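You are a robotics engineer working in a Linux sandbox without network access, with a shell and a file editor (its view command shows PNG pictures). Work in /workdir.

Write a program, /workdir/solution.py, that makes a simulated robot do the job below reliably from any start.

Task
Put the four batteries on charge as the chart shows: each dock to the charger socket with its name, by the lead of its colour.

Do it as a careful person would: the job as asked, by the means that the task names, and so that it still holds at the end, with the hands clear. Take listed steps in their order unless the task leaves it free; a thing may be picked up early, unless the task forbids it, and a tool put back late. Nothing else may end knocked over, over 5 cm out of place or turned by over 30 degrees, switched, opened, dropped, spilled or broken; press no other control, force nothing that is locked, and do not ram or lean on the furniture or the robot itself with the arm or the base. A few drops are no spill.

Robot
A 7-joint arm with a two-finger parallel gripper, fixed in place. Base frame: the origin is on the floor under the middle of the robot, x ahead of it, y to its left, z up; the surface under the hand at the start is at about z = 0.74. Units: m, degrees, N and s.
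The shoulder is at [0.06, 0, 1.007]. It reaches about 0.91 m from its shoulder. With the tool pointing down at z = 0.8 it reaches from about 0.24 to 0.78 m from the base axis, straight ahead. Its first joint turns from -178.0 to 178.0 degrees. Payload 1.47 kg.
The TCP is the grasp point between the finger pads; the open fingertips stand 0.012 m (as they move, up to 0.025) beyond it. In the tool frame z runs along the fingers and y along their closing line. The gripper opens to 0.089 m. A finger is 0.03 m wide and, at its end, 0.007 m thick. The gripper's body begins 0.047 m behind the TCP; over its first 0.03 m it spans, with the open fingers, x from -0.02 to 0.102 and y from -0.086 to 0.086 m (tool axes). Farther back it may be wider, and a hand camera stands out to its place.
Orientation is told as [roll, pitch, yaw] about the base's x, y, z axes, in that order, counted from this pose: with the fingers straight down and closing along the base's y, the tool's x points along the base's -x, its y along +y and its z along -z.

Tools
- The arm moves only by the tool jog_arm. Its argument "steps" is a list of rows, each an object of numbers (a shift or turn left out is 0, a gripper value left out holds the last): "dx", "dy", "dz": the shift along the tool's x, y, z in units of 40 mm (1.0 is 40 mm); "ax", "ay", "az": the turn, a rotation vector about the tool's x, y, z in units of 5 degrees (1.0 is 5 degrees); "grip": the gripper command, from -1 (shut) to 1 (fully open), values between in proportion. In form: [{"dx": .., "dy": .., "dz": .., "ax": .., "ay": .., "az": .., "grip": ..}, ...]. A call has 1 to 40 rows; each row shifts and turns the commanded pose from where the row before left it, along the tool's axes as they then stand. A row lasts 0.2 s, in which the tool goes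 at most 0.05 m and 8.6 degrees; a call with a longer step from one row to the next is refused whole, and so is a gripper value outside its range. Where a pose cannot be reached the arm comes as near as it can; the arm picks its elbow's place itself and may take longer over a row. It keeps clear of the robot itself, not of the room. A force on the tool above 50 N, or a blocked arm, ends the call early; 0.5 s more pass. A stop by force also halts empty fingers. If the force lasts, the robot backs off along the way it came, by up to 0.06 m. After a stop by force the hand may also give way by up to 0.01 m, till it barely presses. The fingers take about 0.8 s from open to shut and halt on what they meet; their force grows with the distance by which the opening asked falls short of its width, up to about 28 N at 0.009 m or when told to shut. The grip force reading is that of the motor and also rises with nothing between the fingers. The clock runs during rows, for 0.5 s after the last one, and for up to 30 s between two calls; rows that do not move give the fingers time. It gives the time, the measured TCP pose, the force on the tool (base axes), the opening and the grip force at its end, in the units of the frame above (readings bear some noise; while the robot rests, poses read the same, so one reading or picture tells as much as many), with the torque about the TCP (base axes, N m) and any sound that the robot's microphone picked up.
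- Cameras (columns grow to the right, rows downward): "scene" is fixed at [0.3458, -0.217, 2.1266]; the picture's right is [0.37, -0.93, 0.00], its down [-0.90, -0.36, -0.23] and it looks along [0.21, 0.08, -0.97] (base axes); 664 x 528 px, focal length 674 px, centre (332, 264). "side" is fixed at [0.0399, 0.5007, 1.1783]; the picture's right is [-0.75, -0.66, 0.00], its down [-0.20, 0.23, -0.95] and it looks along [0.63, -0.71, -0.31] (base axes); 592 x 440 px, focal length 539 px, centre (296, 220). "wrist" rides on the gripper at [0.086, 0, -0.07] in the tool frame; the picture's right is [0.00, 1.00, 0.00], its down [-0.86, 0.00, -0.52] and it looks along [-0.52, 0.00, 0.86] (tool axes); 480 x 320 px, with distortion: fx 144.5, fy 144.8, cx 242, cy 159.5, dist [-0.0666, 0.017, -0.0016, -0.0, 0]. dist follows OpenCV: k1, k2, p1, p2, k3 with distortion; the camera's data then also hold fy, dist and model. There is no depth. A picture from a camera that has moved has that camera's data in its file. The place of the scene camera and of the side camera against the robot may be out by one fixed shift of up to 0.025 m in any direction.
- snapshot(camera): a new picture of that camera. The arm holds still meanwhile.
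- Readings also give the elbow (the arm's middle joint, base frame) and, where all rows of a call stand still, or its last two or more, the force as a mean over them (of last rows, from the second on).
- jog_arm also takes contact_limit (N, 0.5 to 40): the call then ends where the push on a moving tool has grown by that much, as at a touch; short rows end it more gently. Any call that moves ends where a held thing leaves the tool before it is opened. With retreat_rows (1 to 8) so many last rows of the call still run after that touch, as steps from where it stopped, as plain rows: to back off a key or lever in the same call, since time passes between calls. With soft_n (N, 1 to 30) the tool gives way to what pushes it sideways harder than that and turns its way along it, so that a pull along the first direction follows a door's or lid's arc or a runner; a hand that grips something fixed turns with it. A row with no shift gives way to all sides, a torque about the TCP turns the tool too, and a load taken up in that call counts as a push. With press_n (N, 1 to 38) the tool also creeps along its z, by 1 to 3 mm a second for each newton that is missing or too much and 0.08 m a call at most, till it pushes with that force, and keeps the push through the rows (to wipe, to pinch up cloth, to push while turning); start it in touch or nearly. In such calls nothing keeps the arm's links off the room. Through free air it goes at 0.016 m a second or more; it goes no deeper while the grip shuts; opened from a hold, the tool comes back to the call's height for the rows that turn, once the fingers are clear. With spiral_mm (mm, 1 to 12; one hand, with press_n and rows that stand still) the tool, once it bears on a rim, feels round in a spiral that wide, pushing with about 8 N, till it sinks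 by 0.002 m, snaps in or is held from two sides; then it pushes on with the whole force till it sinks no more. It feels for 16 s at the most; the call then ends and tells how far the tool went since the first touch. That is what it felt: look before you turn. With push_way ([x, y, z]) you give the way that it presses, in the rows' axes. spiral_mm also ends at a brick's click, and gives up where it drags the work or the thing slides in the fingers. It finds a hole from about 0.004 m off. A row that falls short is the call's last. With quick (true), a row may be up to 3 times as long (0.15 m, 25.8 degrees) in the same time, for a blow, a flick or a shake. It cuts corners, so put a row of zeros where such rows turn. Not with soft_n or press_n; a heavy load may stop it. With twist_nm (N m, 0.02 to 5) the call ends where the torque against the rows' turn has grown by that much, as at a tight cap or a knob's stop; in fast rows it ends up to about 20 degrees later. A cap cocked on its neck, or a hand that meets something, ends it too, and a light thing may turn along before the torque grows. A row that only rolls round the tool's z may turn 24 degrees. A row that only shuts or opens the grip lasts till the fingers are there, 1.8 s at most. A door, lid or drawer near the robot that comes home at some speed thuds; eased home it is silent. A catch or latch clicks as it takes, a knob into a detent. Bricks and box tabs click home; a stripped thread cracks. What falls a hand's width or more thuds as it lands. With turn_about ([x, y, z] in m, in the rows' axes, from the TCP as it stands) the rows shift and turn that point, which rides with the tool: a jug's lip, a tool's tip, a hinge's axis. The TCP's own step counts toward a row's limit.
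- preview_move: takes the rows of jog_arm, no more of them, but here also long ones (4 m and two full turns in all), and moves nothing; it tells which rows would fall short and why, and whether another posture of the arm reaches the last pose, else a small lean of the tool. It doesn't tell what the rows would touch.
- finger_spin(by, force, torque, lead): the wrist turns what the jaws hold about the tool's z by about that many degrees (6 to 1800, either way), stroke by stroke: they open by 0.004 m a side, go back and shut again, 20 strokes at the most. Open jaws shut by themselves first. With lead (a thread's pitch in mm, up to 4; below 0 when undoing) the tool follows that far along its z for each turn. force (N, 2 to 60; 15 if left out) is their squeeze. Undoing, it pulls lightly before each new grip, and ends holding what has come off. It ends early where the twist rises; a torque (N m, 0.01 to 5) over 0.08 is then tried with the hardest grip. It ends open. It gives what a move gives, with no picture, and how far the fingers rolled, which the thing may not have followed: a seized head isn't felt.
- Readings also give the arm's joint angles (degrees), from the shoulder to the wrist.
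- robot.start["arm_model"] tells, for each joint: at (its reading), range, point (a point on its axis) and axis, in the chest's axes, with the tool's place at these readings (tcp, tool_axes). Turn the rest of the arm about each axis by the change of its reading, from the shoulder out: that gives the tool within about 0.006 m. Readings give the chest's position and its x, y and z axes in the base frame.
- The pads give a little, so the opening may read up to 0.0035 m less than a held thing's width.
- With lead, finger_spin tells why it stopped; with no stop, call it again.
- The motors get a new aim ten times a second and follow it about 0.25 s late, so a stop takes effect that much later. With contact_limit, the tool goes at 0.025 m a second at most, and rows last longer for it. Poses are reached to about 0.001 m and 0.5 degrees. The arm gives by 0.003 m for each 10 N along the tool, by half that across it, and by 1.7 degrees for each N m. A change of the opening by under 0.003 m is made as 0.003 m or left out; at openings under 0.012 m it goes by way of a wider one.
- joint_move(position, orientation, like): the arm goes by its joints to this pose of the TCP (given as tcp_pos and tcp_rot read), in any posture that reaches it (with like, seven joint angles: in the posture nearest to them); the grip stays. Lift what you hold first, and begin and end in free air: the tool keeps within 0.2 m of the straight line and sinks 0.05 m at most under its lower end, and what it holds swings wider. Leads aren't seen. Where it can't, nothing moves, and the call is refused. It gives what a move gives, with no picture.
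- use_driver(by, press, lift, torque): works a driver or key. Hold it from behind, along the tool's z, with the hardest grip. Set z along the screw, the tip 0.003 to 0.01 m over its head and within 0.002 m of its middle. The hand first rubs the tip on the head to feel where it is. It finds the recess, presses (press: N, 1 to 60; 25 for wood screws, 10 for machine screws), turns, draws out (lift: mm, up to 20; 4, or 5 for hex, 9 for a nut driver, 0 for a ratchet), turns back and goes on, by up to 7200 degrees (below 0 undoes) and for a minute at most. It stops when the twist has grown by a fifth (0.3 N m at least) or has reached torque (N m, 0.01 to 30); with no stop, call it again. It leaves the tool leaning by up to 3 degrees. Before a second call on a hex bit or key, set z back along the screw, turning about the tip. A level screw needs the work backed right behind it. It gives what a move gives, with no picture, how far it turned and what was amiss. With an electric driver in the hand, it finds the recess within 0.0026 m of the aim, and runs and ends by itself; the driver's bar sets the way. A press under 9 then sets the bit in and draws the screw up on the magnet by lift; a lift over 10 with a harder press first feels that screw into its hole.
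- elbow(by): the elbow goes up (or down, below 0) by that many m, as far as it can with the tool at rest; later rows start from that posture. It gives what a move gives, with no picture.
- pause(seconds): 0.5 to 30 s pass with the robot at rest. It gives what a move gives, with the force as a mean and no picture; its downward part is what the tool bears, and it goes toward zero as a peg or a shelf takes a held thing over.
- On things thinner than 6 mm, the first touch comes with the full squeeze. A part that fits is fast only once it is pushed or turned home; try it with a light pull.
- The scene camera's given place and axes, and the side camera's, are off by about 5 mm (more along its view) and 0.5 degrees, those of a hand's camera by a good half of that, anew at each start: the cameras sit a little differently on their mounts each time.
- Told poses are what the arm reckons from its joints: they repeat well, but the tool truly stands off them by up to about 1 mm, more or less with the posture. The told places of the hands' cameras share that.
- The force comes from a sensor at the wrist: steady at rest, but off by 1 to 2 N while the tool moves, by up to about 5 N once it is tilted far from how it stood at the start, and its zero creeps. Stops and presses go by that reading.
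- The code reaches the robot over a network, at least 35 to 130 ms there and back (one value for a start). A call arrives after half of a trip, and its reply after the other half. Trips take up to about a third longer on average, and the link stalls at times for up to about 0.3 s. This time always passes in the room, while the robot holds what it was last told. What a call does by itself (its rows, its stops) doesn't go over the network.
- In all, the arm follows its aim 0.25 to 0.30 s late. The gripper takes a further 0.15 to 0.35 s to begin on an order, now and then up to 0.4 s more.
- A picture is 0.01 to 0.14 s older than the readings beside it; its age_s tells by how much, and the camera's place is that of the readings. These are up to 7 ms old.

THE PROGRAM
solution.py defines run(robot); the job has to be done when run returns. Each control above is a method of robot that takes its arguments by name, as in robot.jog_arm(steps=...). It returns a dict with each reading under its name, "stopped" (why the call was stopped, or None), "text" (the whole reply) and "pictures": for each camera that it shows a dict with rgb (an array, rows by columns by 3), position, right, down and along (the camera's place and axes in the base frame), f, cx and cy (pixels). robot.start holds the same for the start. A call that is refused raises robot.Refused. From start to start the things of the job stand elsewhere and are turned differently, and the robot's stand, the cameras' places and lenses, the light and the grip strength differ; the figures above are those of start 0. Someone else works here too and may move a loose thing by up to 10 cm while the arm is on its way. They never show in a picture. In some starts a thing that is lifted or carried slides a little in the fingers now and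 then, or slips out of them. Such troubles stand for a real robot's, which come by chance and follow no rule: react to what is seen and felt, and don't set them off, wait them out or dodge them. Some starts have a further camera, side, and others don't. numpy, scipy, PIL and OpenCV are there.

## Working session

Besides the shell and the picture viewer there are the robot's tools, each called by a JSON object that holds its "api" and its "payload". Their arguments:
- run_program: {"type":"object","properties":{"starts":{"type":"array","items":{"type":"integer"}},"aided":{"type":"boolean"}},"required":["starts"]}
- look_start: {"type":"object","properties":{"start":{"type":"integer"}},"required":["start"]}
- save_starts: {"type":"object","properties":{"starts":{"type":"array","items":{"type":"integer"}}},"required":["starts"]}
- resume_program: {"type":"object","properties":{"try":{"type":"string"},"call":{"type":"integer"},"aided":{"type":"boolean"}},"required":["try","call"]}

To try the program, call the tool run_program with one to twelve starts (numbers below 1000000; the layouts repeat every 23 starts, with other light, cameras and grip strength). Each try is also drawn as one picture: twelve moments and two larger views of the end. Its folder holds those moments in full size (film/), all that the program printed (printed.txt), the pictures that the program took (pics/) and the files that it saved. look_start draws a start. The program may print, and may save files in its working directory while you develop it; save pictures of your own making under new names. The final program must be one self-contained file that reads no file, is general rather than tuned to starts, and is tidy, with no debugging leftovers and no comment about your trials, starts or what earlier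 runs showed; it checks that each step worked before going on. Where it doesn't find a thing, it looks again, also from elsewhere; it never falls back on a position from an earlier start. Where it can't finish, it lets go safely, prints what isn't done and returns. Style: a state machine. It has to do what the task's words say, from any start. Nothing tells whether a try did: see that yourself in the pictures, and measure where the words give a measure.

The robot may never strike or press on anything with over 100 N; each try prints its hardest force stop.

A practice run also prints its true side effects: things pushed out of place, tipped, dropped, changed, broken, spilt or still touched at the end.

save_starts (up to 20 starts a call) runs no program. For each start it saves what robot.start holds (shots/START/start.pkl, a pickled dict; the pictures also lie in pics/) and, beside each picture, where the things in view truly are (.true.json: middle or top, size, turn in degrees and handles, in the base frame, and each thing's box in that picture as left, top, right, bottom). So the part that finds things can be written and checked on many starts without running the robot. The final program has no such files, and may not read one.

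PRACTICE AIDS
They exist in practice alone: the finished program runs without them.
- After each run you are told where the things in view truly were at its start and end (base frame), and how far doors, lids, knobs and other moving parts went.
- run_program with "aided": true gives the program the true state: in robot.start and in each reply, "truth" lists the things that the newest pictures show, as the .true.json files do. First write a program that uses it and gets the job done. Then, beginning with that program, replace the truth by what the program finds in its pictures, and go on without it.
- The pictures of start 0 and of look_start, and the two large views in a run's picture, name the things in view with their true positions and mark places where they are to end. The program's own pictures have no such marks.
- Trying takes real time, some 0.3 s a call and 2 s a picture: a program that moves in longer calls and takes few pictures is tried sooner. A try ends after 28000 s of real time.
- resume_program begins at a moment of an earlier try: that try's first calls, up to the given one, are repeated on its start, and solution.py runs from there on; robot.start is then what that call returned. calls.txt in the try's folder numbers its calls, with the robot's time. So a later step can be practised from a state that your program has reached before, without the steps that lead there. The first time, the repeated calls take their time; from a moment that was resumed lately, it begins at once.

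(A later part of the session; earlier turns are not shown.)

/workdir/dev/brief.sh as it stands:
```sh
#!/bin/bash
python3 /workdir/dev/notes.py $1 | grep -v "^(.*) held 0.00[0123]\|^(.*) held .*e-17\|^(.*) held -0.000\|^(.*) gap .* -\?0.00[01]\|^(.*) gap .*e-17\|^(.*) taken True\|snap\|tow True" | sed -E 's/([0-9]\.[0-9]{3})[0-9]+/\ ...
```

{"api": "run_program", "payload": {"starts": [23,24,26,27,28,29,30,31], "aided": true}}

```text
start 23: the program ran to its end; ended at 777 s after 366 calls; force stops 0; side effects: none; picture: runs/021_start23/film.png
truly, at the start (base frame, m): red lead middle [0.501, -0.184, 0.743]; red plug middle [0.589, -0.12, 0.746], turned -70.0 degrees; red plug middle [0.608, -0.177, 0.746], turned -70.0 degrees; blue lead middle [0.497, 0.078, 0.744]; blue plug middle [0.596, 0.126, 0.746], turned -75.0 degrees; blue plug middle [0.599, 0.074, 0.747], turned -75.0 degrees; yellow lead middle [0.467, -0.249, 0.744]; yellow plug middle [0.57, -0.218, 0.747], turned -87.0 degrees; yellow plug middle [0.572, -0.277, 0.746], turned -90.0 degrees; green lead middle [0.538, 0.016, 0.743]; green plug middle [0.645, 0.008, 0.746], turned -110.0 degrees; green plug middle [0.624, -0.048, 0.746], turned -110.0 degrees; orange t-shirt middle [0.557, 0.274, 0.777], its own corners (two of the hem, then the upper outer ends) [[0.577, 0.219, 0.743], [0.54, 0.273, 0.741], [0.574, 0.367, 0.741], [0.607, 0.295, 0.741]], the middle of its top edge [0.574, 0.313, 0.793], 17% lying open
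truly, at the end (base frame, m): red lead middle [0.606, 0.053, 0.761]; red plug middle [0.701, -0.03, 0.777], turned 90.0 degrees; red plug middle [0.702, 0.127, 0.776], turned 90.0 degrees; blue lead middle [0.604, -0.037, 0.758]; blue plug middle [0.7, 0.039, 0.776], turned -89.0 degrees; blue plug middle [0.702, -0.11, 0.776], turned -90.0 degrees; yellow lead middle [0.604, -0.144, 0.761]; yellow plug middle [0.702, -0.07, 0.776], turned -90.0 degrees; yellow plug middle [0.702, -0.219, 0.776], turned -90.0 degrees; green lead middle [0.605, -0.227, 0.758]; green plug middle [0.701, -0.15, 0.776], turned -90.0 degrees; green plug middle [0.701, -0.307, 0.776], turned -91.0 degrees; orange t-shirt middle [0.557, 0.274, 0.777], its own corners (two of the hem, then the upper outer ends) [[0.577, 0.219, 0.743], [0.54, 0.273, 0.741], [0.574, 0.367, 0.741], [0.607, 0.295, 0.741]], the middle of its top edge [0.574, 0.313, 0.793], 17% lying open
All four docks are connected.

start 24: the program ran to its end; ended at 532 s after 295 calls; force stops 0; side effects: none; picture: runs/021_start24/film.png
truly, at the start (base frame, m): red lead middle [0.472, -0.035, 0.743]; red plug middle [0.578, -0.018, 0.746], turned -97.0 degrees; red plug middle [0.57, -0.078, 0.746], turned -97.0 degrees; blue lead middle [0.481, 0.178, 0.743]; blue plug middle [0.57, 0.238, 0.746], turned -72.0 degrees; blue plug middle [0.588, 0.181, 0.746], turned -72.0 degrees; yellow lead middle [0.525, -0.199, 0.743]; yellow plug middle [0.631, -0.182, 0.746], turned -97.0 degrees; yellow plug middle [0.623, -0.242, 0.746], turned -97.0 degrees; green lead middle [0.503, 0.087, 0.743]; green plug middle [0.609, 0.104, 0.746], turned -97.0 degrees; green plug middle [0.601, 0.044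, 0.746], turned -97.0 degrees; orange t-shirt middle [0.557, 0.374, 0.777], its own corners (two of the hem, then the upper outer ends) [[0.577, 0.319, 0.743], [0.54, 0.373, 0.741], [0.574, 0.467, 0.741], [0.607, 0.395, 0.741]], the middle of its top edge [0.574, 0.413, 0.793], 17% lying open
truly, at the end (base frame, m): red lead middle [0.604, 0.151, 0.759]; red plug middle [0.701, 0.227, 0.776], turned -89.0 degrees; red plug middle [0.701, 0.07, 0.776], turned -90.0 degrees; blue lead middle [0.604, 0.065, 0.759]; blue plug middle [0.701, 0.139, 0.776], turned -90.0 degrees; blue plug middle [0.7, -0.01, 0.776], turned -91.0 degrees; yellow lead middle [0.604, -0.044, 0.757]; yellow plug middle [0.701, 0.03, 0.775], turned -89.0 degrees; yellow plug middle [0.701, -0.119, 0.776], turned -90.0 degrees; green lead middle [0.605, -0.128, 0.76]; green plug middle [0.701, -0.05, 0.777], turned -90.0 degrees; green plug middle [0.701, -0.206, 0.776], turned -91.0 degrees; orange t-shirt middle [0.557, 0.374, 0.777], its own corners (two of the hem, then the upper outer ends) [[0.577, 0.319, 0.743], [0.54, 0.373, 0.741], [0.574, 0.467, 0.741], [0.607, 0.395, 0.741]], the middle of its top edge [0.574, 0.413, 0.793], 17% lying open
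All four docks are connected.

start 26: the program ran to its end; ended at 511 s after 308 calls; force stops 0; side effects: none; picture: runs/021_start26/film.png
truly, at the start (base frame, m): red lead middle [0.482, -0.25, 0.743]; red plug middle [0.574, -0.194, 0.746], turned -75.0 degrees; red plug middle [0.59, -0.252, 0.746], turned -75.0 degrees; blue lead middle [0.554, 0.031, 0.743]; blue plug middle [0.652, 0.076, 0.746], turned -82.0 degrees; blue plug middle [0.661, 0.017, 0.746], turned -82.0 degrees; yellow lead middle [0.465, -0.35, 0.743]; yellow plug middle [0.557, -0.295, 0.746], turned -75.0 degrees; yellow plug middle [0.572, -0.353, 0.746], turned -75.0 degrees; green lead middle [0.561, -0.14, 0.743]; green plug middle [0.669, -0.133, 0.746], turned -102.0 degrees; green plug middle [0.656, -0.191, 0.746], turned -102.0 degrees
truly, at the end (base frame, m): red lead middle [0.605, -0.001, 0.76]; red plug middle [0.702, 0.077, 0.776], turned -89.0 degrees; red plug middle [0.702, -0.08, 0.776], turned -90.0 degrees; blue lead middle [0.604, -0.083, 0.758]; blue plug middle [0.701, -0.011, 0.776], turned -90.0 degrees; blue plug middle [0.7, -0.159, 0.776], turned -91.0 degrees; yellow lead middle [0.604, -0.194, 0.759]; yellow plug middle [0.701, -0.12, 0.776], turned -89.0 degrees; yellow plug middle [0.702, -0.269, 0.776], turned -90.0 degrees; green lead middle [0.606, -0.28, 0.759]; green plug middle [0.701, -0.2, 0.776], turned -90.0 degrees; green plug middle [0.702, -0.357, 0.776], turned -90.0 degrees; orange t-shirt middle [0.557, 0.224, 0.777], its own corners (two of the hem, then the upper outer ends) [[0.577, 0.169, 0.743], [0.54, 0.223, 0.741], [0.574, 0.317, 0.741], [0.607, 0.245, 0.741]], the middle of its top edge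 [0.574, 0.263, 0.793], 17% lying open
All four docks are connected.

start 27: the program ran to its end; ended at 658 s after 345 calls; force stops 0; side effects: none; picture: runs/021_start27/film.png
truly, at the start (base frame, m): red lead middle [0.53, -0.088, 0.743]; red plug middle [0.637, -0.099, 0.746], turned -112.0 degrees; red plug middle [0.615, -0.154, 0.746], turned -112.0 degrees; blue lead middle [0.439, 0.096, 0.743]; blue plug middle [0.543, 0.123, 0.746], turned -92.0 degrees; blue plug middle [0.541, 0.063, 0.746], turned -92.0 degrees; yellow lead middle [0.534, -0.35, 0.743]; yellow plug middle [0.617, -0.291, 0.746], turned -61.0 degrees; yellow plug middle [0.645, -0.344, 0.746], turned -61.0 degrees; green lead middle [0.562, 0.021, 0.747]; green plug middle [0.672, 0.03, 0.746], turned -107.0 degrees; green plug middle [0.654, -0.028, 0.746], turned -107.0 degrees
truly, at the end (base frame, m): red lead middle [0.605, 0.049, 0.76]; red plug middle [0.701, 0.127, 0.776], turned -90.0 degrees; red plug middle [0.701, -0.03, 0.777], turned -90.0 degrees; blue lead middle [0.604, -0.036, 0.758]; blue plug middle [0.701, 0.039, 0.775], turned -89.0 degrees; blue plug middle [0.701, -0.11, 0.776], turned -90.0 degrees; yellow lead middle [0.605, -0.137, 0.76]; yellow plug middle [0.701, -0.07, 0.776], turned -89.0 degrees; yellow plug middle [0.701, -0.219, 0.776], turned -90.0 degrees; green lead middle [0.605, -0.232, 0.763]; green plug middle [0.7, -0.15, 0.776], turned -90.0 degrees; green plug middle [0.701, -0.306, 0.776], turned -91.0 degrees; orange t-shirt middle [0.557, 0.274, 0.777], its own corners (two of the hem, then the upper outer ends) [[0.577, 0.219, 0.743], [0.54, 0.273, 0.741], [0.574, 0.367, 0.741], [0.607, 0.295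, 0.741]], the middle of its top edge [0.574, 0.313, 0.793], 17% lying open
All four docks are connected.

start 28: the program ran to its end; ended at 595 s after 327 calls; force stops 0; side effects: none; picture: runs/021_start28/film.png
truly, at the start (base frame, m): red lead middle [0.515, -0.11, 0.744]; red plug middle [0.621, -0.125, 0.746], turned -116.0 degrees; red plug middle [0.597, -0.18, 0.746], turned -113.0 degrees; blue lead middle [0.544, 0.103, 0.743]; blue plug middle [0.646, 0.138, 0.746], turned -87.0 degrees; blue plug middle [0.649, 0.078, 0.746], turned -87.0 degrees; yellow lead middle [0.532, -0.281, 0.743]; yellow plug middle [0.632, -0.24, 0.746], turned -84.0 degrees; yellow plug middle [0.638, -0.3, 0.746], turned -84.0 degrees; green lead middle [0.484, -0.096, 0.744]; green plug middle [0.559, -0.018, 0.747], turned -59.0 degrees; green plug middle [0.588, -0.07, 0.747], turned -61.0 degrees
truly, at the end (base frame, m): red lead middle [0.605, 0.047, 0.76]; red plug middle [0.702, 0.127, 0.776], turned -89.0 degrees; red plug middle [0.701, -0.03, 0.777], turned -90.0 degrees; blue lead middle [0.604, -0.035, 0.759]; blue plug middle [0.701, 0.039, 0.776], turned -90.0 degrees; blue plug middle [0.7, -0.11, 0.776], turned -90.0 degrees; yellow lead middle [0.604, -0.144, 0.757]; yellow plug middle [0.701, -0.07, 0.776], turned -89.0 degrees; yellow plug middle [0.701, -0.218, 0.776], turned -91.0 degrees; green lead middle [0.605, -0.228, 0.759]; green plug middle [0.702, -0.15, 0.776], turned -90.0 degrees; green plug middle [0.701, -0.307, 0.776], turned -90.0 degrees; orange t-shirt middle [0.557, 0.274, 0.777], its own corners (two of the hem, then the upper outer ends) [[0.577, 0.219, 0.743], [0.54, 0.273, 0.741], [0.574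, 0.367, 0.741], [0.607, 0.295, 0.741]], the middle of its top edge [0.574, 0.313, 0.793], 17% lying open
All four docks are connected.

start 29: the program ran to its end; ended at 892 s after 501 calls; force stops 0; side effects: none; picture: runs/021_start29/film.png
truly, at the start (base frame, m): red lead middle [0.496, -0.191, 0.745]; red plug middle [0.586, -0.136, 0.747], turned -74.0 degrees; red plug middle [0.604, -0.186, 0.747], turned -74.0 degrees; blue lead middle [0.471, 0.124, 0.743]; blue plug middle [0.576, 0.097, 0.746], turned -121.0 degrees; blue plug middle [0.545, 0.045, 0.746], turned -121.0 degrees; yellow lead middle [0.562, -0.186, 0.743]; yellow plug middle [0.669, -0.195, 0.746], turned -114.0 degrees; yellow plug middle [0.647, -0.251, 0.746], turned -111.0 degrees; green lead middle [0.515, -0.021, 0.743]; green plug middle [0.622, -0.024, 0.746], turned -108.0 degrees; green plug middle [0.604, -0.082, 0.746], turned -108.0 degrees
truly, at the end (base frame, m): red lead middle [0.605, 0.052, 0.76]; red plug middle [0.702, 0.127, 0.776], turned -90.0 degrees; red plug middle [0.701, -0.03, 0.776], turned -91.0 degrees; blue lead middle [0.606, -0.032, 0.753]; blue plug middle [0.701, 0.039, 0.775], turned -89.0 degrees; blue plug middle [0.699, -0.11, 0.775], turned -90.0 degrees; yellow lead middle [0.606, -0.146, 0.765]; yellow plug middle [0.701, -0.219, 0.776], turned 90.0 degrees; yellow plug middle [0.702, -0.07, 0.776], turned 91.0 degrees; green lead middle [0.606, -0.23, 0.758]; green plug middle [0.702, -0.15, 0.776], turned -90.0 degrees; green plug middle [0.702, -0.307, 0.776], turned -91.0 degrees; orange t-shirt middle [0.557, 0.274, 0.777], its own corners (two of the hem, then the upper outer ends) [[0.577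, 0.219, 0.743], [0.54, 0.273, 0.741], [0.574, 0.367, 0.741], [0.607, 0.295, 0.741]], the middle of its top edge [0.574, 0.313, 0.793], 17% lying open
All four docks are connected.

start 30: the program ran to its end; ended at 611 s after 323 calls; force stops 0; side effects: none; picture: runs/021_start30/film.png
truly, at the start (base frame, m): red lead middle [0.568, -0.139, 0.744]; red plug middle [0.674, -0.118, 0.746], turned -95.0 degrees; red plug middle [0.668, -0.178, 0.746], turned -95.0 degrees; blue lead middle [0.466, 0.061, 0.743]; blue plug middle [0.566, 0.102, 0.746], turned -84.0 degrees; blue plug middle [0.572, 0.042, 0.746], turned -84.0 degrees; yellow lead middle [0.464, -0.289, 0.743]; yellow plug middle [0.549, -0.223, 0.746], turned -69.0 degrees; yellow plug middle [0.571, -0.279, 0.746], turned -69.0 degrees; green lead middle [0.539, -0.093, 0.744]; green plug middle [0.611, -0.013, 0.746], turned -57.0 degrees; green plug middle [0.643, -0.063, 0.747], turned -59.0 degrees
truly, at the end (base frame, m): red lead middle [0.605, 0.051, 0.759]; red plug middle [0.702, 0.127, 0.776], turned -90.0 degrees; red plug middle [0.7, -0.03, 0.776], turned -90.0 degrees; blue lead middle [0.605, -0.036, 0.758]; blue plug middle [0.701, 0.039, 0.776], turned -90.0 degrees; blue plug middle [0.702, -0.11, 0.776], turned -90.0 degrees; yellow lead middle [0.604, -0.144, 0.759]; yellow plug middle [0.702, -0.07, 0.776], turned -89.0 degrees; yellow plug middle [0.701, -0.219, 0.776], turned -90.0 degrees; green lead middle [0.605, -0.226, 0.763]; green plug middle [0.701, -0.307, 0.776], turned 90.0 degrees; green plug middle [0.7, -0.15, 0.776], turned 90.0 degrees; orange t-shirt middle [0.557, 0.274, 0.777], its own corners (two of the hem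, then the upper outer ends) [[0.577, 0.219, 0.743], [0.54, 0.273, 0.741], [0.574, 0.367, 0.741], [0.607, 0.295, 0.741]], the middle of its top edge [0.574, 0.313, 0.793], 17% lying open
All four docks are connected.

start 31: the program ran to its end; ended at 588 s after 335 calls; force stops 0; side effects: none; picture: runs/021_start31/film.png
truly, at the start (base frame, m): red lead middle [0.479, -0.141, 0.743]; red plug middle [0.578, -0.1, 0.746], turned -84.0 degrees; red plug middle [0.585, -0.159, 0.746], turned -84.0 degrees; blue lead middle [0.522, 0.094, 0.743]; blue plug middle [0.627, 0.118, 0.746], turned -93.0 degrees; blue plug middle [0.624, 0.058, 0.746], turned -93.0 degrees; yellow lead middle [0.453, -0.267, 0.743]; yellow plug middle [0.546, -0.213, 0.746], turned -76.0 degrees; yellow plug middle [0.561, -0.271, 0.746], turned -76.0 degrees; green lead middle [0.562, -0.05, 0.743]; green plug middle [0.668, -0.049, 0.746], turned -103.0 degrees; green plug middle [0.655, -0.108, 0.746], turned -103.0 degrees
truly, at the end (base frame, m): red lead middle [0.605, 0.049, 0.759]; red plug middle [0.701, 0.127, 0.776], turned -90.0 degrees; red plug middle [0.702, -0.03, 0.776], turned -90.0 degrees; blue lead middle [0.603, -0.033, 0.758]; blue plug middle [0.7, 0.039, 0.776], turned -90.0 degrees; blue plug middle [0.7, -0.109, 0.776], turned -92.0 degrees; yellow lead middle [0.604, -0.143, 0.76]; yellow plug middle [0.701, -0.07, 0.776], turned -90.0 degrees; yellow plug middle [0.701, -0.219, 0.777], turned -90.0 degrees; green lead middle [0.606, -0.228, 0.758]; green plug middle [0.702, -0.15, 0.776], turned -90.0 degrees; green plug middle [0.702, -0.306, 0.776], turned -91.0 degrees; orange t-shirt middle [0.557, 0.274, 0.777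], its own corners (two of the hem, then the upper outer ends) [[0.577, 0.219, 0.743], [0.54, 0.273, 0.741], [0.574, 0.367, 0.741], [0.607, 0.295, 0.741]], the middle of its top edge [0.574, 0.313, 0.793], 17% lying open
All four docks are connected.
```

```bash
cd /workdir && mkdir -p tmp/src_v021 && cp src/[a-e]_*.py src/z_dev.py tmp/src_v021/ && cat > dev/odd.sh <<'EOF'
#!/bin/bash
# only the unusual lines of the runs' notes
for r in "$@"; do echo "== $r  stagings $(grep -c '^stage' $r/notes.txt) relocations $(grep -c '^relocate' $r/notes.txt) surveys $(grep -c '^survey' $r/notes.txt)"
/workdir/dev/brief.sh $r 150 | grep -v "touch\|station\|inspect\|push .* home\|w 0.02[0-9] 0.*1: the force\|held 0.00[4-8]\|stage .* True\|relocate\|approach .* \[[0-9.]\{1,5\} 0.0[12][0-9]\]\|^([0-9]*) $"; done
EOF
chmod +x dev/odd.sh; dev/odd.sh runs/021_start*; dev/brief.sh runs/021_start29 200 | grep -v "touch\|w 0.02[0-9] 0.*1: the force" | cut -c1-170
```

```text
== runs/021_start23  stagings 5 relocations 6 surveys 14
== runs/021_start24  stagings 1 relocations 1 surveys 9
== runs/021_start26  stagings 1 relocations 2 surveys 10
== runs/021_start27  stagings 2 relocations 5 surveys 13
(37) approach yellow 0.02 [-0.098 -0.202] winding 30.61 1.057 None
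== runs/021_start28  stagings 2 relocations 3 surveys 11
(290) tow False
== runs/021_start29  stagings 2 relocations 4 surveys 23
(114) approach yellow 0.02 [-0.046 -0.106] winding -23.12 1.064 None
(178) tow False
#181 move t370 [0.641 -0.110 0.775] [-0.3 20 116.5] F [-1.6 0.5 0.1] w 0.018 0  1: the force on the tool changed by as much as was asked; 
(192) tow False
#195 move t394 [0.647 -0.106 0.774] [-0.1 20 121.3] F [-1.6 0.8 1.8] w 0.018 0.1  1: the force on the tool changed by as much as was asked; 
(206) tow False
#209 move t418 [0.649 -0.106 0.788] [-0.1 20 124] F [-0.6 -0.2 3.1] w 0.018 0  1: the force on the tool changed by as much as was asked; 
(348) tow False
#351 move t653 [0.652 -0.108 0.793] [-0.4 20.1 127.4] F [-1.3 0.6 2.8] w 0.018 0.1  1: the force on the tool changed by as much as was asked; 
(363) tow False
#366 move t675 [0.655 -0.108 0.795] [-0.2 20.1 129] F [-0.7 0.5 2.1] w 0.018 0  1: the force on the tool changed by as much as was asked; 
(378) tow False
(393) tow False
#396 move t719 [0.655 -0.109 0.795] [0.3 19.9 130.4] F [-0.3 0.1 2.3] w 0.018 0.1  1: the force on the tool changed by as much as was asked; 
(408) tow False
#411 move t741 [0.654 -0.109 0.795] [-0.4 19.9 130.9] F [-0.4 0.8 3] w 0.018 0.2  1: the force on the tool changed by as much as was asked; 
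(423) tow False
#426 move t762 [0.654 -0.110 0.794] [-0.5 20 130.9] F [-0.4 0.3 2.5] w 0.018 0.2  1: the force on the tool changed by as much as was asked; 
(438) tow False
#441 move t784 [0.654 -0.108 0.787] [-0.3 20.1 130.5] F [-1.6 0.3 1.8] w 0.018 0.1  1: the force on the tool changed by as much as was asked; 
== runs/021_start30  stagings 2 relocations 3 surveys 11
(275) approach green -0.217 [-0.219 -0.240] winding -98.39 0.977 None
== runs/021_start31  stagings 2 relocations 4 surveys 12
(14) station [0.715 -0.089 0.739] -0.061 {red:[0.217 0.06] blue:[0.129 -0.02] yellow:[-0.129 0.02] green:[-0.217 -0.06]}
(21) stage green for blue True
(21) relocate green [-0.257 0.062 0.026] -48.36 0.270 top 0.241 to [-0.378 0.04 0.028] -90.06
(38) approach blue -0.02 [-0.170 0.134] winding -31.67 1.052 [0 0.028]
(54) push blue -0.02 home -1.6:0 0.3:2 1.5:4 2.6:6 3.4:8 4.2:11 5.0:15 8.4:12 [-12.4 0.5 2.5]
(69) approach blue 0.129 [-0.127 0.176] winding 57.35 1.04 [0 0.028]
(86) push blue 0.129 home -0.4:0 0.4:3 1.4:5 2.7:4 3.5:8 4.3:11 5.2:14 5.8:18 R [-10.6 -0.5 2.6]
(98) stage red for yellow True
(98) relocate red [-0.274 -0.091 0.026] 30.71 3.783 top 0.246 to [-0.383 0.17 0.028] 89.94
(114) approach yellow 0.02 [-0.046 -0.106] winding -23.12 1.064 None
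(114) relocate yellow [-0.101 -0.083 0.029] -17.18 3.159 top 0.144 to [-0.139 -0.070 0.031] 6.241
(130) approach yellow 0.02 [-0.098 -0.159] winding -45.84 1.067 [0 0.028]
(150) push yellow 0.02 home -0.5:-0 0.7:2 1.2:3 2.1:6 3.2:9 4.2:13 4.8:16 R 5.9:17 R 7.7:17 R [-11.8 1.4 3.2]
(164) approach yellow -0.129 [-0.070 -0.034] winding -57.04 1.081 [15.66 0.025]
(178) approach yellow -0.129 [-0.067 -0.032] winding -63.11 1.082 [81.41 0.019]
(178) tow False
#181 move t370 [0.641 -0.110 0.775] [-0.3 20 116.5] F [-1.6 0.5 0.1] w 0.018 0  1: the force on the tool changed by as much as was asked; 
(192) approach yellow -0.129 [-0.062 -0.029] winding -58.65 1.081 [78.18 0.019]
(192) tow False
#195 move t394 [0.647 -0.106 0.774] [-0.1 20 121.3] F [-1.6 0.8 1.8] w 0.018 0.1  1: the force on the tool changed by as much as was asked; 
(206) approach yellow -0.129 [-0.059 -0.027] winding -55.89 1.08 [96.06 0.019]
(206) tow False
#209 move t418 [0.649 -0.106 0.788] [-0.1 20 124] F [-0.6 -0.2 3.1] w 0.018 0  1: the force on the tool changed by as much as was asked; 
(221) approach green -0.217 [-0.245 -0.035] winding -28.61 0.979 [0 0.028]
(237) push green -0.217 home -0.7:0 0.1:3 1.0:5 3.0:6 3.6:8 4.8:11 6.9:10 9.0:12 [-11.6 3.3 1.2]
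(251) approach green -0.06 [-0.169 0.001] winding 86.62 1.011 [0 0.028]
(256) held 0.004 0.013
(268) push green -0.06 home -1.2:-0 0.3:1 1.1:4 2.0:5 3.6:5 4.9:9 5.6:11 7.7:11 9.5:11 [-11 0.7 1.1]
(282) approach red 0.06 [-0.192 0.124] winding -22.22 1.001 [0 0.028]
(298) push red 0.06 home -0.9:0 0.6:2 1.5:5 3.7:4 4.6:6 5.6:7 7.1:8 9.5:8 [-7.6 -0.4 -1.3]
(317) approach red 0.217 [-0.250 0.250] winding 106.9 0.934 [0.004 0.028]
(322) held 0.005 0.013
(333) push red 0.217 home -1.0:1 -0.3:3 0.5:4 2.2:6 3.3:8 3.9:11 6.4:10 8.0:12 [-11.6 -0.9 2.3]
(348) approach yellow -0.129 [-0.055 -0.028] winding -52.23 1.08 [108 0.019]
(348) tow False
#351 move t653 [0.652 -0.108 0.793] [-0.4 20.1 127.4] F [-1.3 0.6 2.8] w 0.018 0.1  1: the force on the tool changed by as much as was asked; 
(363) approach yellow -0.129 [-0.052 -0.029] winding -50.9 1.075 [97.22 0.019]
(363) tow False
#366 move t675 [0.655 -0.108 0.795] [-0.2 20.1 129] F [-0.7 0.5 2.1] w 0.018 0  1: the force on the tool changed by as much as was asked; 
(378) approach yellow -0.129 [-0.052 -0.029] winding -49.38 1.073 [113.9 0.022]
(378) tow False
(393) approach yellow -0.129 [-0.052 -0.029] winding -49.67 1.078 [102.5 0.019]
(393) tow False
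#396 move t719 [0.655 -0.109 0.795] [0.3 19.9 130.4] F [-0.3 0.1 2.3] w 0.018 0.1  1: the force on the tool changed by as much as was asked; 
(408) approach yellow -0.129 [-0.052 -0.030] winding -48.76 1.072 [118.1 0.019]
(408) tow False
#411 move t741 [0.654 -0.109 0.795] [-0.4 19.9 130.9] F [-0.4 0.8 3] w 0.018 0.2  1: the force on the tool changed by as much as was asked; 
(423) approach yellow -0.129 [-0.052 -0.030] winding -48.64 1.076 [114.2 0.019]
(423) tow False
#426 move t762 [0.654 -0.110 0.794] [-0.5 20 130.9] F [-0.4 0.3 2.5] w 0.018 0.2  1: the force on the tool changed by as much as was asked; 
(438) approach yellow -0.129 [-0.052 -0.030] winding -49.46 1.076 [108.5 0.019]
(438) tow False
#441 move t784 [0.654 -0.108 0.787] [-0.3 20.1 130.5] F [-1.6 0.3 1.8] w 0.018 0.1  1: the force on the tool changed by as much as was asked; 
(453) approach yellow -0.129 [-0.052 -0.029] winding -49.86 1.08 [115.3 0.019]
(453) relocate yellow [-0.136 0.049 0.026] -19.92 149.2 top 0.201 to [-0.167 -0.066 0.028] -12.15
(469) approach yellow -0.129 [-0.072 -0.126] winding -30.73 1.067 [0.748 0.028]
(487) push yellow -0.129 home -0.9:0 0.8:2 1.3:6 2.6:7 3.3:9 4.3:13 5.0:16 R 6.4:16 R [-11.1 1.4 0.2]
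(500) inspect {0.217:-2.949e-17 0.129:0.000 0.06:-2.949e-17 -0.02:0.002 0.02:-2.949e-17 -0.06:-0.000 -0.129:0.000 -0.217:-0.000}
(501) 
```

```bash
cd /workdir; ls; wc -l src/*; cat src/d_arm.py
```

```text
__pycache__
build.sh
dev
pics
runs
shots
solution.py
src
start0
tmp
  113 src/a_head.py
  275 src/b_view.py
  261 src/c_plug.py
  286 src/d_arm.py
  414 src/e_job.py
   68 src/t1.py
   28 src/t10.py
   16 src/t11.py
   19 src/t12.py
   17 src/t13.py
   27 src/t2.py
   26 src/t3.py
   18 src/t4.py
   18 src/t5.py
   21 src/t6.py
   14 src/t7.py
    9 src/t8.py
   19 src/t9.py
   93 src/v0.py
   10 src/x1.py
   17 src/x2.py
   13 src/x3.py
   20 src/x4.py
   37 src/z_dev.py
 1839 total
# ------------------------------------------------------------------------------------------- plans

TRAVEL_Z = 0.11
ARC_DEPTH, STAGE_DEPTH, MAX_DEPTH = -0.15, -0.225, -0.385
MAX_CLUTTER, GRIP_BACK = 35.0, -0.0044


@dataclass
class Lead:
    """What is known of one lead. Its two sockets are places along the station's face, the right one first."""
    colour: str
    station: Frame
    sockets: list
    seated: set = field(default_factory=set)
    tried: set = field(default_factory=set)
    plugs: list = field(default_factory=list)
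    bad_grips: list = field(default_factory=list)
    setbacks: int = 0
    misses: int = 0
    jams: int = 0
    stagings: int = 0

    @property
    def open_sockets(self):
        return [y for y in self.sockets if y not in self.seated]

    @property
    def anchor(self):
        """Where the cable leaves the plug that is in a socket; None if the lead is loose."""
        return socket_frame(self.station, min(self.seated)).to_base([-SLEEVE_END, 0, 0]) if self.seated else None

    @property
    def places(self):
        """Where the loose plugs lie, in the station's frame."""
        return [self.station.from_base(plug.frame.origin)[:2] for plug in self.plugs]

    @property
    def tolerance(self):
        """How much clutter the fingers may meet, which grows with each setback."""
        return MAX_CLUTTER + 10 * self.setbacks

    def failures_at(self, point):
        return sum(np.linalg.norm((point - bad)[:2]) < 0.02 for bad in self.bad_grips)

    def rest_heading(self, point):
        """The heading against the station that the cable gives a loose plug at this point."""
        if not self.seated:
            return 0.0
        side = 1 if self.sockets[0] in self.seated else -1
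        return side * (side * (bearing(point - self.anchor) - self.station.heading) % 360 - 70)

    def winding(self, frame):
        """A loose plug's heading against the station, counted the way round that leaves no loop in the cable."""
        rest = self.rest_heading(frame.origin)
        return rest + wrap(frame.heading - self.station.heading - rest)

    def tethered(self, point, length):
        """The nearest point to this one that a length of cable reaches from the anchor, if there is one."""
        if not self.seated:
            return point
        offset = point - self.anchor
        return self.anchor + offset * min(length / np.linalg.norm(offset), 1)

    def blocks(self, other):
        """Whether this lead is loose and has a plug where the other will pass or come to lie."""
        arc = [[x, y] for x in (0, 0.6 * ARC_DEPTH) for y in other.sockets] + [[ARC_DEPTH, np.mean(other.sockets)]]
        hull = cv2.convexHull(np.float32(other.places + arc))
        return self is not other and not self.seated and any(
            x > STAGE_DEPTH + 0.035 and cv2.pointPolygonTest(hull, (x, y), True) > -0.025 for x, y in self.places)


@dataclass
class Grip:
    """A pose to shut the jaws in. The fingers come down a run-in ahead of it and slide back from there."""
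    pose: Frame
    opening: float
    clutter: float
    run_in: float = 0.0


@dataclass
class Transfer:
    grip: Grip
    path: list


def grip_pose(point, heading, tilt):
    """The tool's pose with the fingertips just clear of the table, either side of this point."""
    axes = hand(heading, tilt)
    height = 0.0008 - FINGER_TIP * axes[2, 2] + FINGER_HALF * abs(axes[2, 0])
    return Frame(point - FINGER_TIP * axes[:, 2], axes).at_height(height)


def can_reach(table, pose):
    """Whether the hand can turn to this pose's heading over the table and come down to it."""
    above = pose.at_height(TRAVEL_Z)
    return (abs(wrap(pose.heading - bearing(pose.origin))) < MAX_HEADING
            and table.is_clear(turning_place(table.station, above), above, pose))


def turning_place(station, pose):
    """A place near this pose, away from the station and the table's sides, with the hand facing the station."""
    x, y, z = station.from_base(pose.origin)
    return Frame(station.to_base([min(x, -0.075), np.clip(y, -0.15, 0.15), z]), hand(station.heading))


def plan_grip(view, table, plug):
    """The grip on a plug's body whose fingers meet the least clutter; None if the hand has no room."""
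    cells = grid(np.arange(-0.022, 0.0145, 0.001), np.arange(-0.035, 0.0355, 0.001), -0.004)
    others = view.clutter * ~view.cover(plug.frame.to_base(corners(PLUG_HALF)), 2)
    clutter = view.at(others, plug.frame.to_base(cells), 0) * (np.abs(cells[..., 1]) > 0.006)
    options = []
    for opening in (0.019, 0.022, 0.025, 0.028):
        play = (opening - 0.019) / 2
        for offset in np.arange(-play, play + 1e-4, 0.0015):
            met = clutter[np.abs(cells[..., 1] - offset) < opening / 2 + FINGER_THICKNESS].sum()
            pose = grip_pose(plug.frame.to_base([GRIP_BACK, offset, 0]), plug.frame.heading, TILT)
            options.append((met + 1500 * (abs(offset) - play), Grip(pose, opening, met)))
    grip = min(options, key=lambda option: option[0])[1]
    return grip if can_reach(table, grip.pose) else None


def cable_grips(table, lead, plug, span, ideal):
    """The grips on a cable within a span of lengths from its plug, the best first, each with its cable point."""
    across = np.arange(-0.019, 0.0195, 0.001)
    cells = grid(np.arange(-0.017, 0.0175, 0.001), across, 0)
    snags = np.max([0.5 * table.raised[c] if c == lead.colour else table.glimpses[c] for c in COLOURS], axis=0)
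    options = []
    for point in table.trace(plug, span[1]):
        places = point.frame.to_base(cells)
        met = (table.at(table.clutter, places, 1) * (np.abs(across) > 0.007)
               + table.at(snags, places) * (1 + (np.abs(across) < 0.011))).sum()
        if point.shown and point.length > span[0] and met < lead.tolerance:
            for heading in (point.frame.heading, point.frame.heading + 180):
                for tilt in (0, 15, -15):
                    cost = (met + 100 * lead.failures_at(point.frame.origin) + 1000 * abs(point.length - ideal)
                            + abs(tilt) + 0.1 * abs(wrap(heading)))
                    options.append((cost, point, Grip(grip_pose(point.frame.origin, heading, tilt), 0.022, met)))
    options.sort(key=lambda option: option[0])
    return ((grip, point) for _, point, grip in options if can_reach(table, grip.pose))


def plug_places(table, lead, near):
    """Frames on the table in which one of the lead's plugs can be laid down and taken up again, the best first."""
    station = table.station
    points = station.to_base(grid(np.arange(-0.23, -0.07, 0.01), np.arange(-0.18, 0.181, 0.01), PLUG_HALF[2]))
    points = points.reshape(-1, 3)
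    headings = lead.rest_heading(points) + np.zeros(len(points))
    costs = 20 * table.crowding(lead.colour, points) + 5 * np.linalg.norm(points - near, axis=1) + (headings / 90) ** 2
    for plug in lead.plugs:
        costs += 2 - 2 * ramp(np.linalg.norm(points - plug.frame.origin, axis=1), 0.03, 0.05)
    if lead.seated:
        costs += 100 * (np.abs(np.linalg.norm(points - lead.anchor, axis=1) - 0.165) > 0.045)
    frames = [Frame.level(points[i], station.heading + headings[i]) for i in costs.argsort()[:40]]
    return [frame for frame in frames
            if all(can_reach(table, grip_pose(frame.origin, frame.heading + swing, TILT)) for swing in (-25, 25))]


def lead_places(table, lead):
    """Frames for the plugs of a lead that is laid down whole behind the connected ones, the best first."""
    station, lane = table.station, np.mean(lead.sockets)
    options = [(y, heading) for y in np.arange(-0.19, 0.191, 0.01) for heading in (-30, -15, 0, 15, 30)]
    frames = [Frame.level(station.to_base([STAGE_DEPTH, y, 0]), station.heading + heading) for y, heading in options]
    footprint = grid([-0.13, -0.09, -0.05, -0.01, 0.03], [-0.05, -0.02, 0.02, 0.05], 0).reshape(-1, 3)
    points = np.array([frame.to_base(footprint) for frame in frames])
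    costs = (100 * table.crowding(lead.colour, points).mean(axis=1)
             + 100 * (np.abs(station.from_base(points)[..., 1]) > 0.23).any(axis=1)
             + [5 * abs(y - lane) + abs(heading) / 60 for y, heading in options])
    return [frames[i] for i in costs.argsort()[:12]]


def plan_lay(table, lead, grip, point, tail, place, swing):
    """How to lift a cable by this grip till a tail of it hangs, swing it, and lay it down backward from a place."""
    start, slack, height = point.frame.origin, CABLE_LENGTH - point.length - 0.025, tail + PIN_TIP + 0.04
    top = start + (0.25 * (lead.anchor - start) * [1, 1, 0] if lead.seated else 0) + [0, 0, height]
    place = place.at_height(start[2] - TABLE + 0.002)
    place = place.moved([max(MAX_DEPTH - table.station.from_base(place.to_base([-tail, 0, 0]))[0], 0), 0, 0])
    arc = [[0, 0, height], [0, 0, tail + 0.01]] + [[-tail * np.cos(a), 0, tail * np.sin(a)] for a in (1, 0.5, 0)]
    spins = [np.eye(3)] + [turn("z", swing)] * len(arc)
    path = [Frame(lead.tethered(stop, slack) + spin @ (grip.pose.origin - start), spin @ grip.pose.axes)
            for stop, spin in zip([top, *place.to_base(arc)], spins)]
    path[-1] = path[-1].at_height(grip.pose.origin[2] - TABLE + 0.002)
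    if abs(wrap(grip.pose.heading) + swing) < 125 and table.is_clear(grip.pose, *path) and can_reach(table, path[-1]):
        return Transfer(grip, path)
    return None


def lead_transfers(table, lead):
    """Ways to move a whole lead. It is laid down across the plane that it hangs in, so that its plugs land apart."""
    places = lead_places(table, lead)
    for span, plug in product(((0.11, 0.17), (0.05, 0.17)), lead.plugs):
        for grip, point in islice(cable_grips(table, lead, plug, span, CABLE_LENGTH / 2), 30):
            tail = SLEEVE_END + max(point.length, CABLE_LENGTH - point.length) - 0.015
            for place in places:
                for swing in sorted((place.heading + side - wrap(grip.pose.heading) for side in (90, -90)), key=abs):
                    yield plan_lay(table, lead, grip, point, tail, place, swing)


def end_transfers(table, lead, plug):
    """Ways to move one plug, hanging by its cable, to where it can be taken."""
    places = plug_places(table, lead, plug.frame.origin)
    for grip, point in islice(cable_grips(table, lead, plug, (0.02, 0.15), 0.03), 30):
        pointing = bearing(plug.frame.origin - point.frame.origin)
        for place in places:
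            yield plan_lay(table, lead, grip, point, SLEEVE_END + point.length, place, wrap(place.heading - pointing))


def pin_transfers(table, lead, plugs):
    """Ways to part two plugs that lie side by side, by taking the foremost one by its pin."""
    def by_pin(frame):
        return grip_pose(frame.to_base([PLUG_HALF[0] + FINGER_HALF + 0.002, 0, 0]), frame.heading, 0).raised(0.0015)

    footprint = grid(np.arange(PIN_TIP + 0.005, 0.06, 0.001), np.arange(-0.016, 0.0165, 0.001), 0)
    for plug, twin in sorted(permutations(plugs), key=lambda pair: pair[0].frame.from_base(pair[1].frame.origin)[0]):
        grip = Grip(by_pin(plug.frame), 0.0125, table.at(table.clutter, plug.frame.to_base(footprint)).sum(), 0.012)
        away = -np.sign(plug.frame.from_base(twin.frame.origin)[1])
        if grip.clutter < 3 * lead.tolerance and not lead.failures_at(grip.pose.origin) and can_reach(table, grip.pose):
            for place in plug_places(table, lead, plug.frame.to_base([0, 0.06 * away, 0])):
                path = [grip.pose.raised(0.04), by_pin(place).raised(0.04), by_pin(place).raised(0.001)]
                yield Transfer(grip, path) if table.is_clear(*path) else None


# --------------------------------------------------------------------------------------------- arm

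class Arm:
    """The robot's controls in terms of frames."""

    FINGERS_DOWN = np.diag([-1.0, 1.0, -1.0])

    def __init__(self, robot):
        self.robot = robot
        self.grip, self.snapped = 1.0, False
        self._take(robot.start)

    def _take(self, reply):
        self.tool = Frame(np.array(reply["tcp_pos"], float), turn("xyz", reply["tcp_rot"]) @ self.FINGERS_DOWN)
        self.opening, self.joints = reply["width"], reply["joint angles"]
        self.force = np.array(reply["contact_force"], float)
        self.snapped |= "snap" in reply["text"]
        return reply["stopped"]

    def _rows(self, start, end, step):
        shift = end.origin - start.origin
        spin = Rotation.from_matrix(start.axes.T @ end.axes).as_rotvec()
        count = int(max(1, np.ceil(np.linalg.norm(shift) / step), np.ceil(np.degrees(np.linalg.norm(spin)) / 7)))
        rows = []
        for i in range(count):
            axes = start.axes @ Rotation.from_rotvec(spin * i / count).as_matrix()
            values = np.r_[axes.T @ shift / 0.04, np.degrees(spin) / 5] / count
            rows.append(dict(zip(("dx", "dy", "dz", "ax", "ay", "az"), values.tolist()), grip=self.grip))
        return rows

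    def move(self, *path, step=0.035, **options):
        """Goes through the frames in straight lines. Tells whether it got there without being stopped."""
        rows = [row for a, b in zip((self.tool,) + path, path) for row in self._rows(a, b, step)]
        for i in range(0, len(rows), 40):
            if self._take(self.robot.jog_arm(steps=rows[i:i + 40], **options)):
                return False
        return np.linalg.norm(self.tool.origin - path[-1].origin) < 0.005

    def nudge(self, shift):
        """Shifts the commanded pose, so that a blocked tool pushes harder, and lets the force settle."""
        rows = self._rows(self.tool, Frame(self.tool.origin + shift, self.tool.axes), 0.004)
        self._take(self.robot.jog_arm(steps=rows + [{"grip": self.grip}] * 2))

    def rock(self, point):
        """Tips the tool up and down about a point while it keeps pushing, which frees a pin that binds."""
        rows = [{"ay": share, "grip": self.grip} for share in (0.5, 0.5, 0, -1, -0.5, -0.5, 0, 1, 0, 0)]
        self._take(self.robot.jog_arm(steps=rows, turn_about=self.tool.from_base(point).tolist()))

    def jaws(self, opening):
        self.grip = float(np.clip(2 * opening / FULL_OPENING - 1, -1, 1))
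        self._take(self.robot.jog_arm(steps=[{"grip": self.grip}] * 2))

    def settle(self, pose):
        """Takes the posture with the elbow up and the wrist unwound, if the arm has drifted from it and can."""
        if max(abs(self.joints[2]), abs(self.joints[4]) / 8, abs(self.joints[6]) / 8) > 12:
            angles = Rotation.from_matrix(pose.axes @ self.FINGERS_DOWN).as_euler("xyz", degrees=True)
            with suppress(self.robot.Refused):
                self._take(self.robot.joint_move(position=pose.origin.tolist(), orientation=angles.tolist(),
                                                 like=[float(bearing(pose.origin)), 5, 0, 125, 0, 30, 0]))

    def look(self, mount=None, wood=None):
        return View(self.robot.snapshot(camera="wrist")["pictures"]["wrist"], self.tool, self.opening, mount, wood)
```

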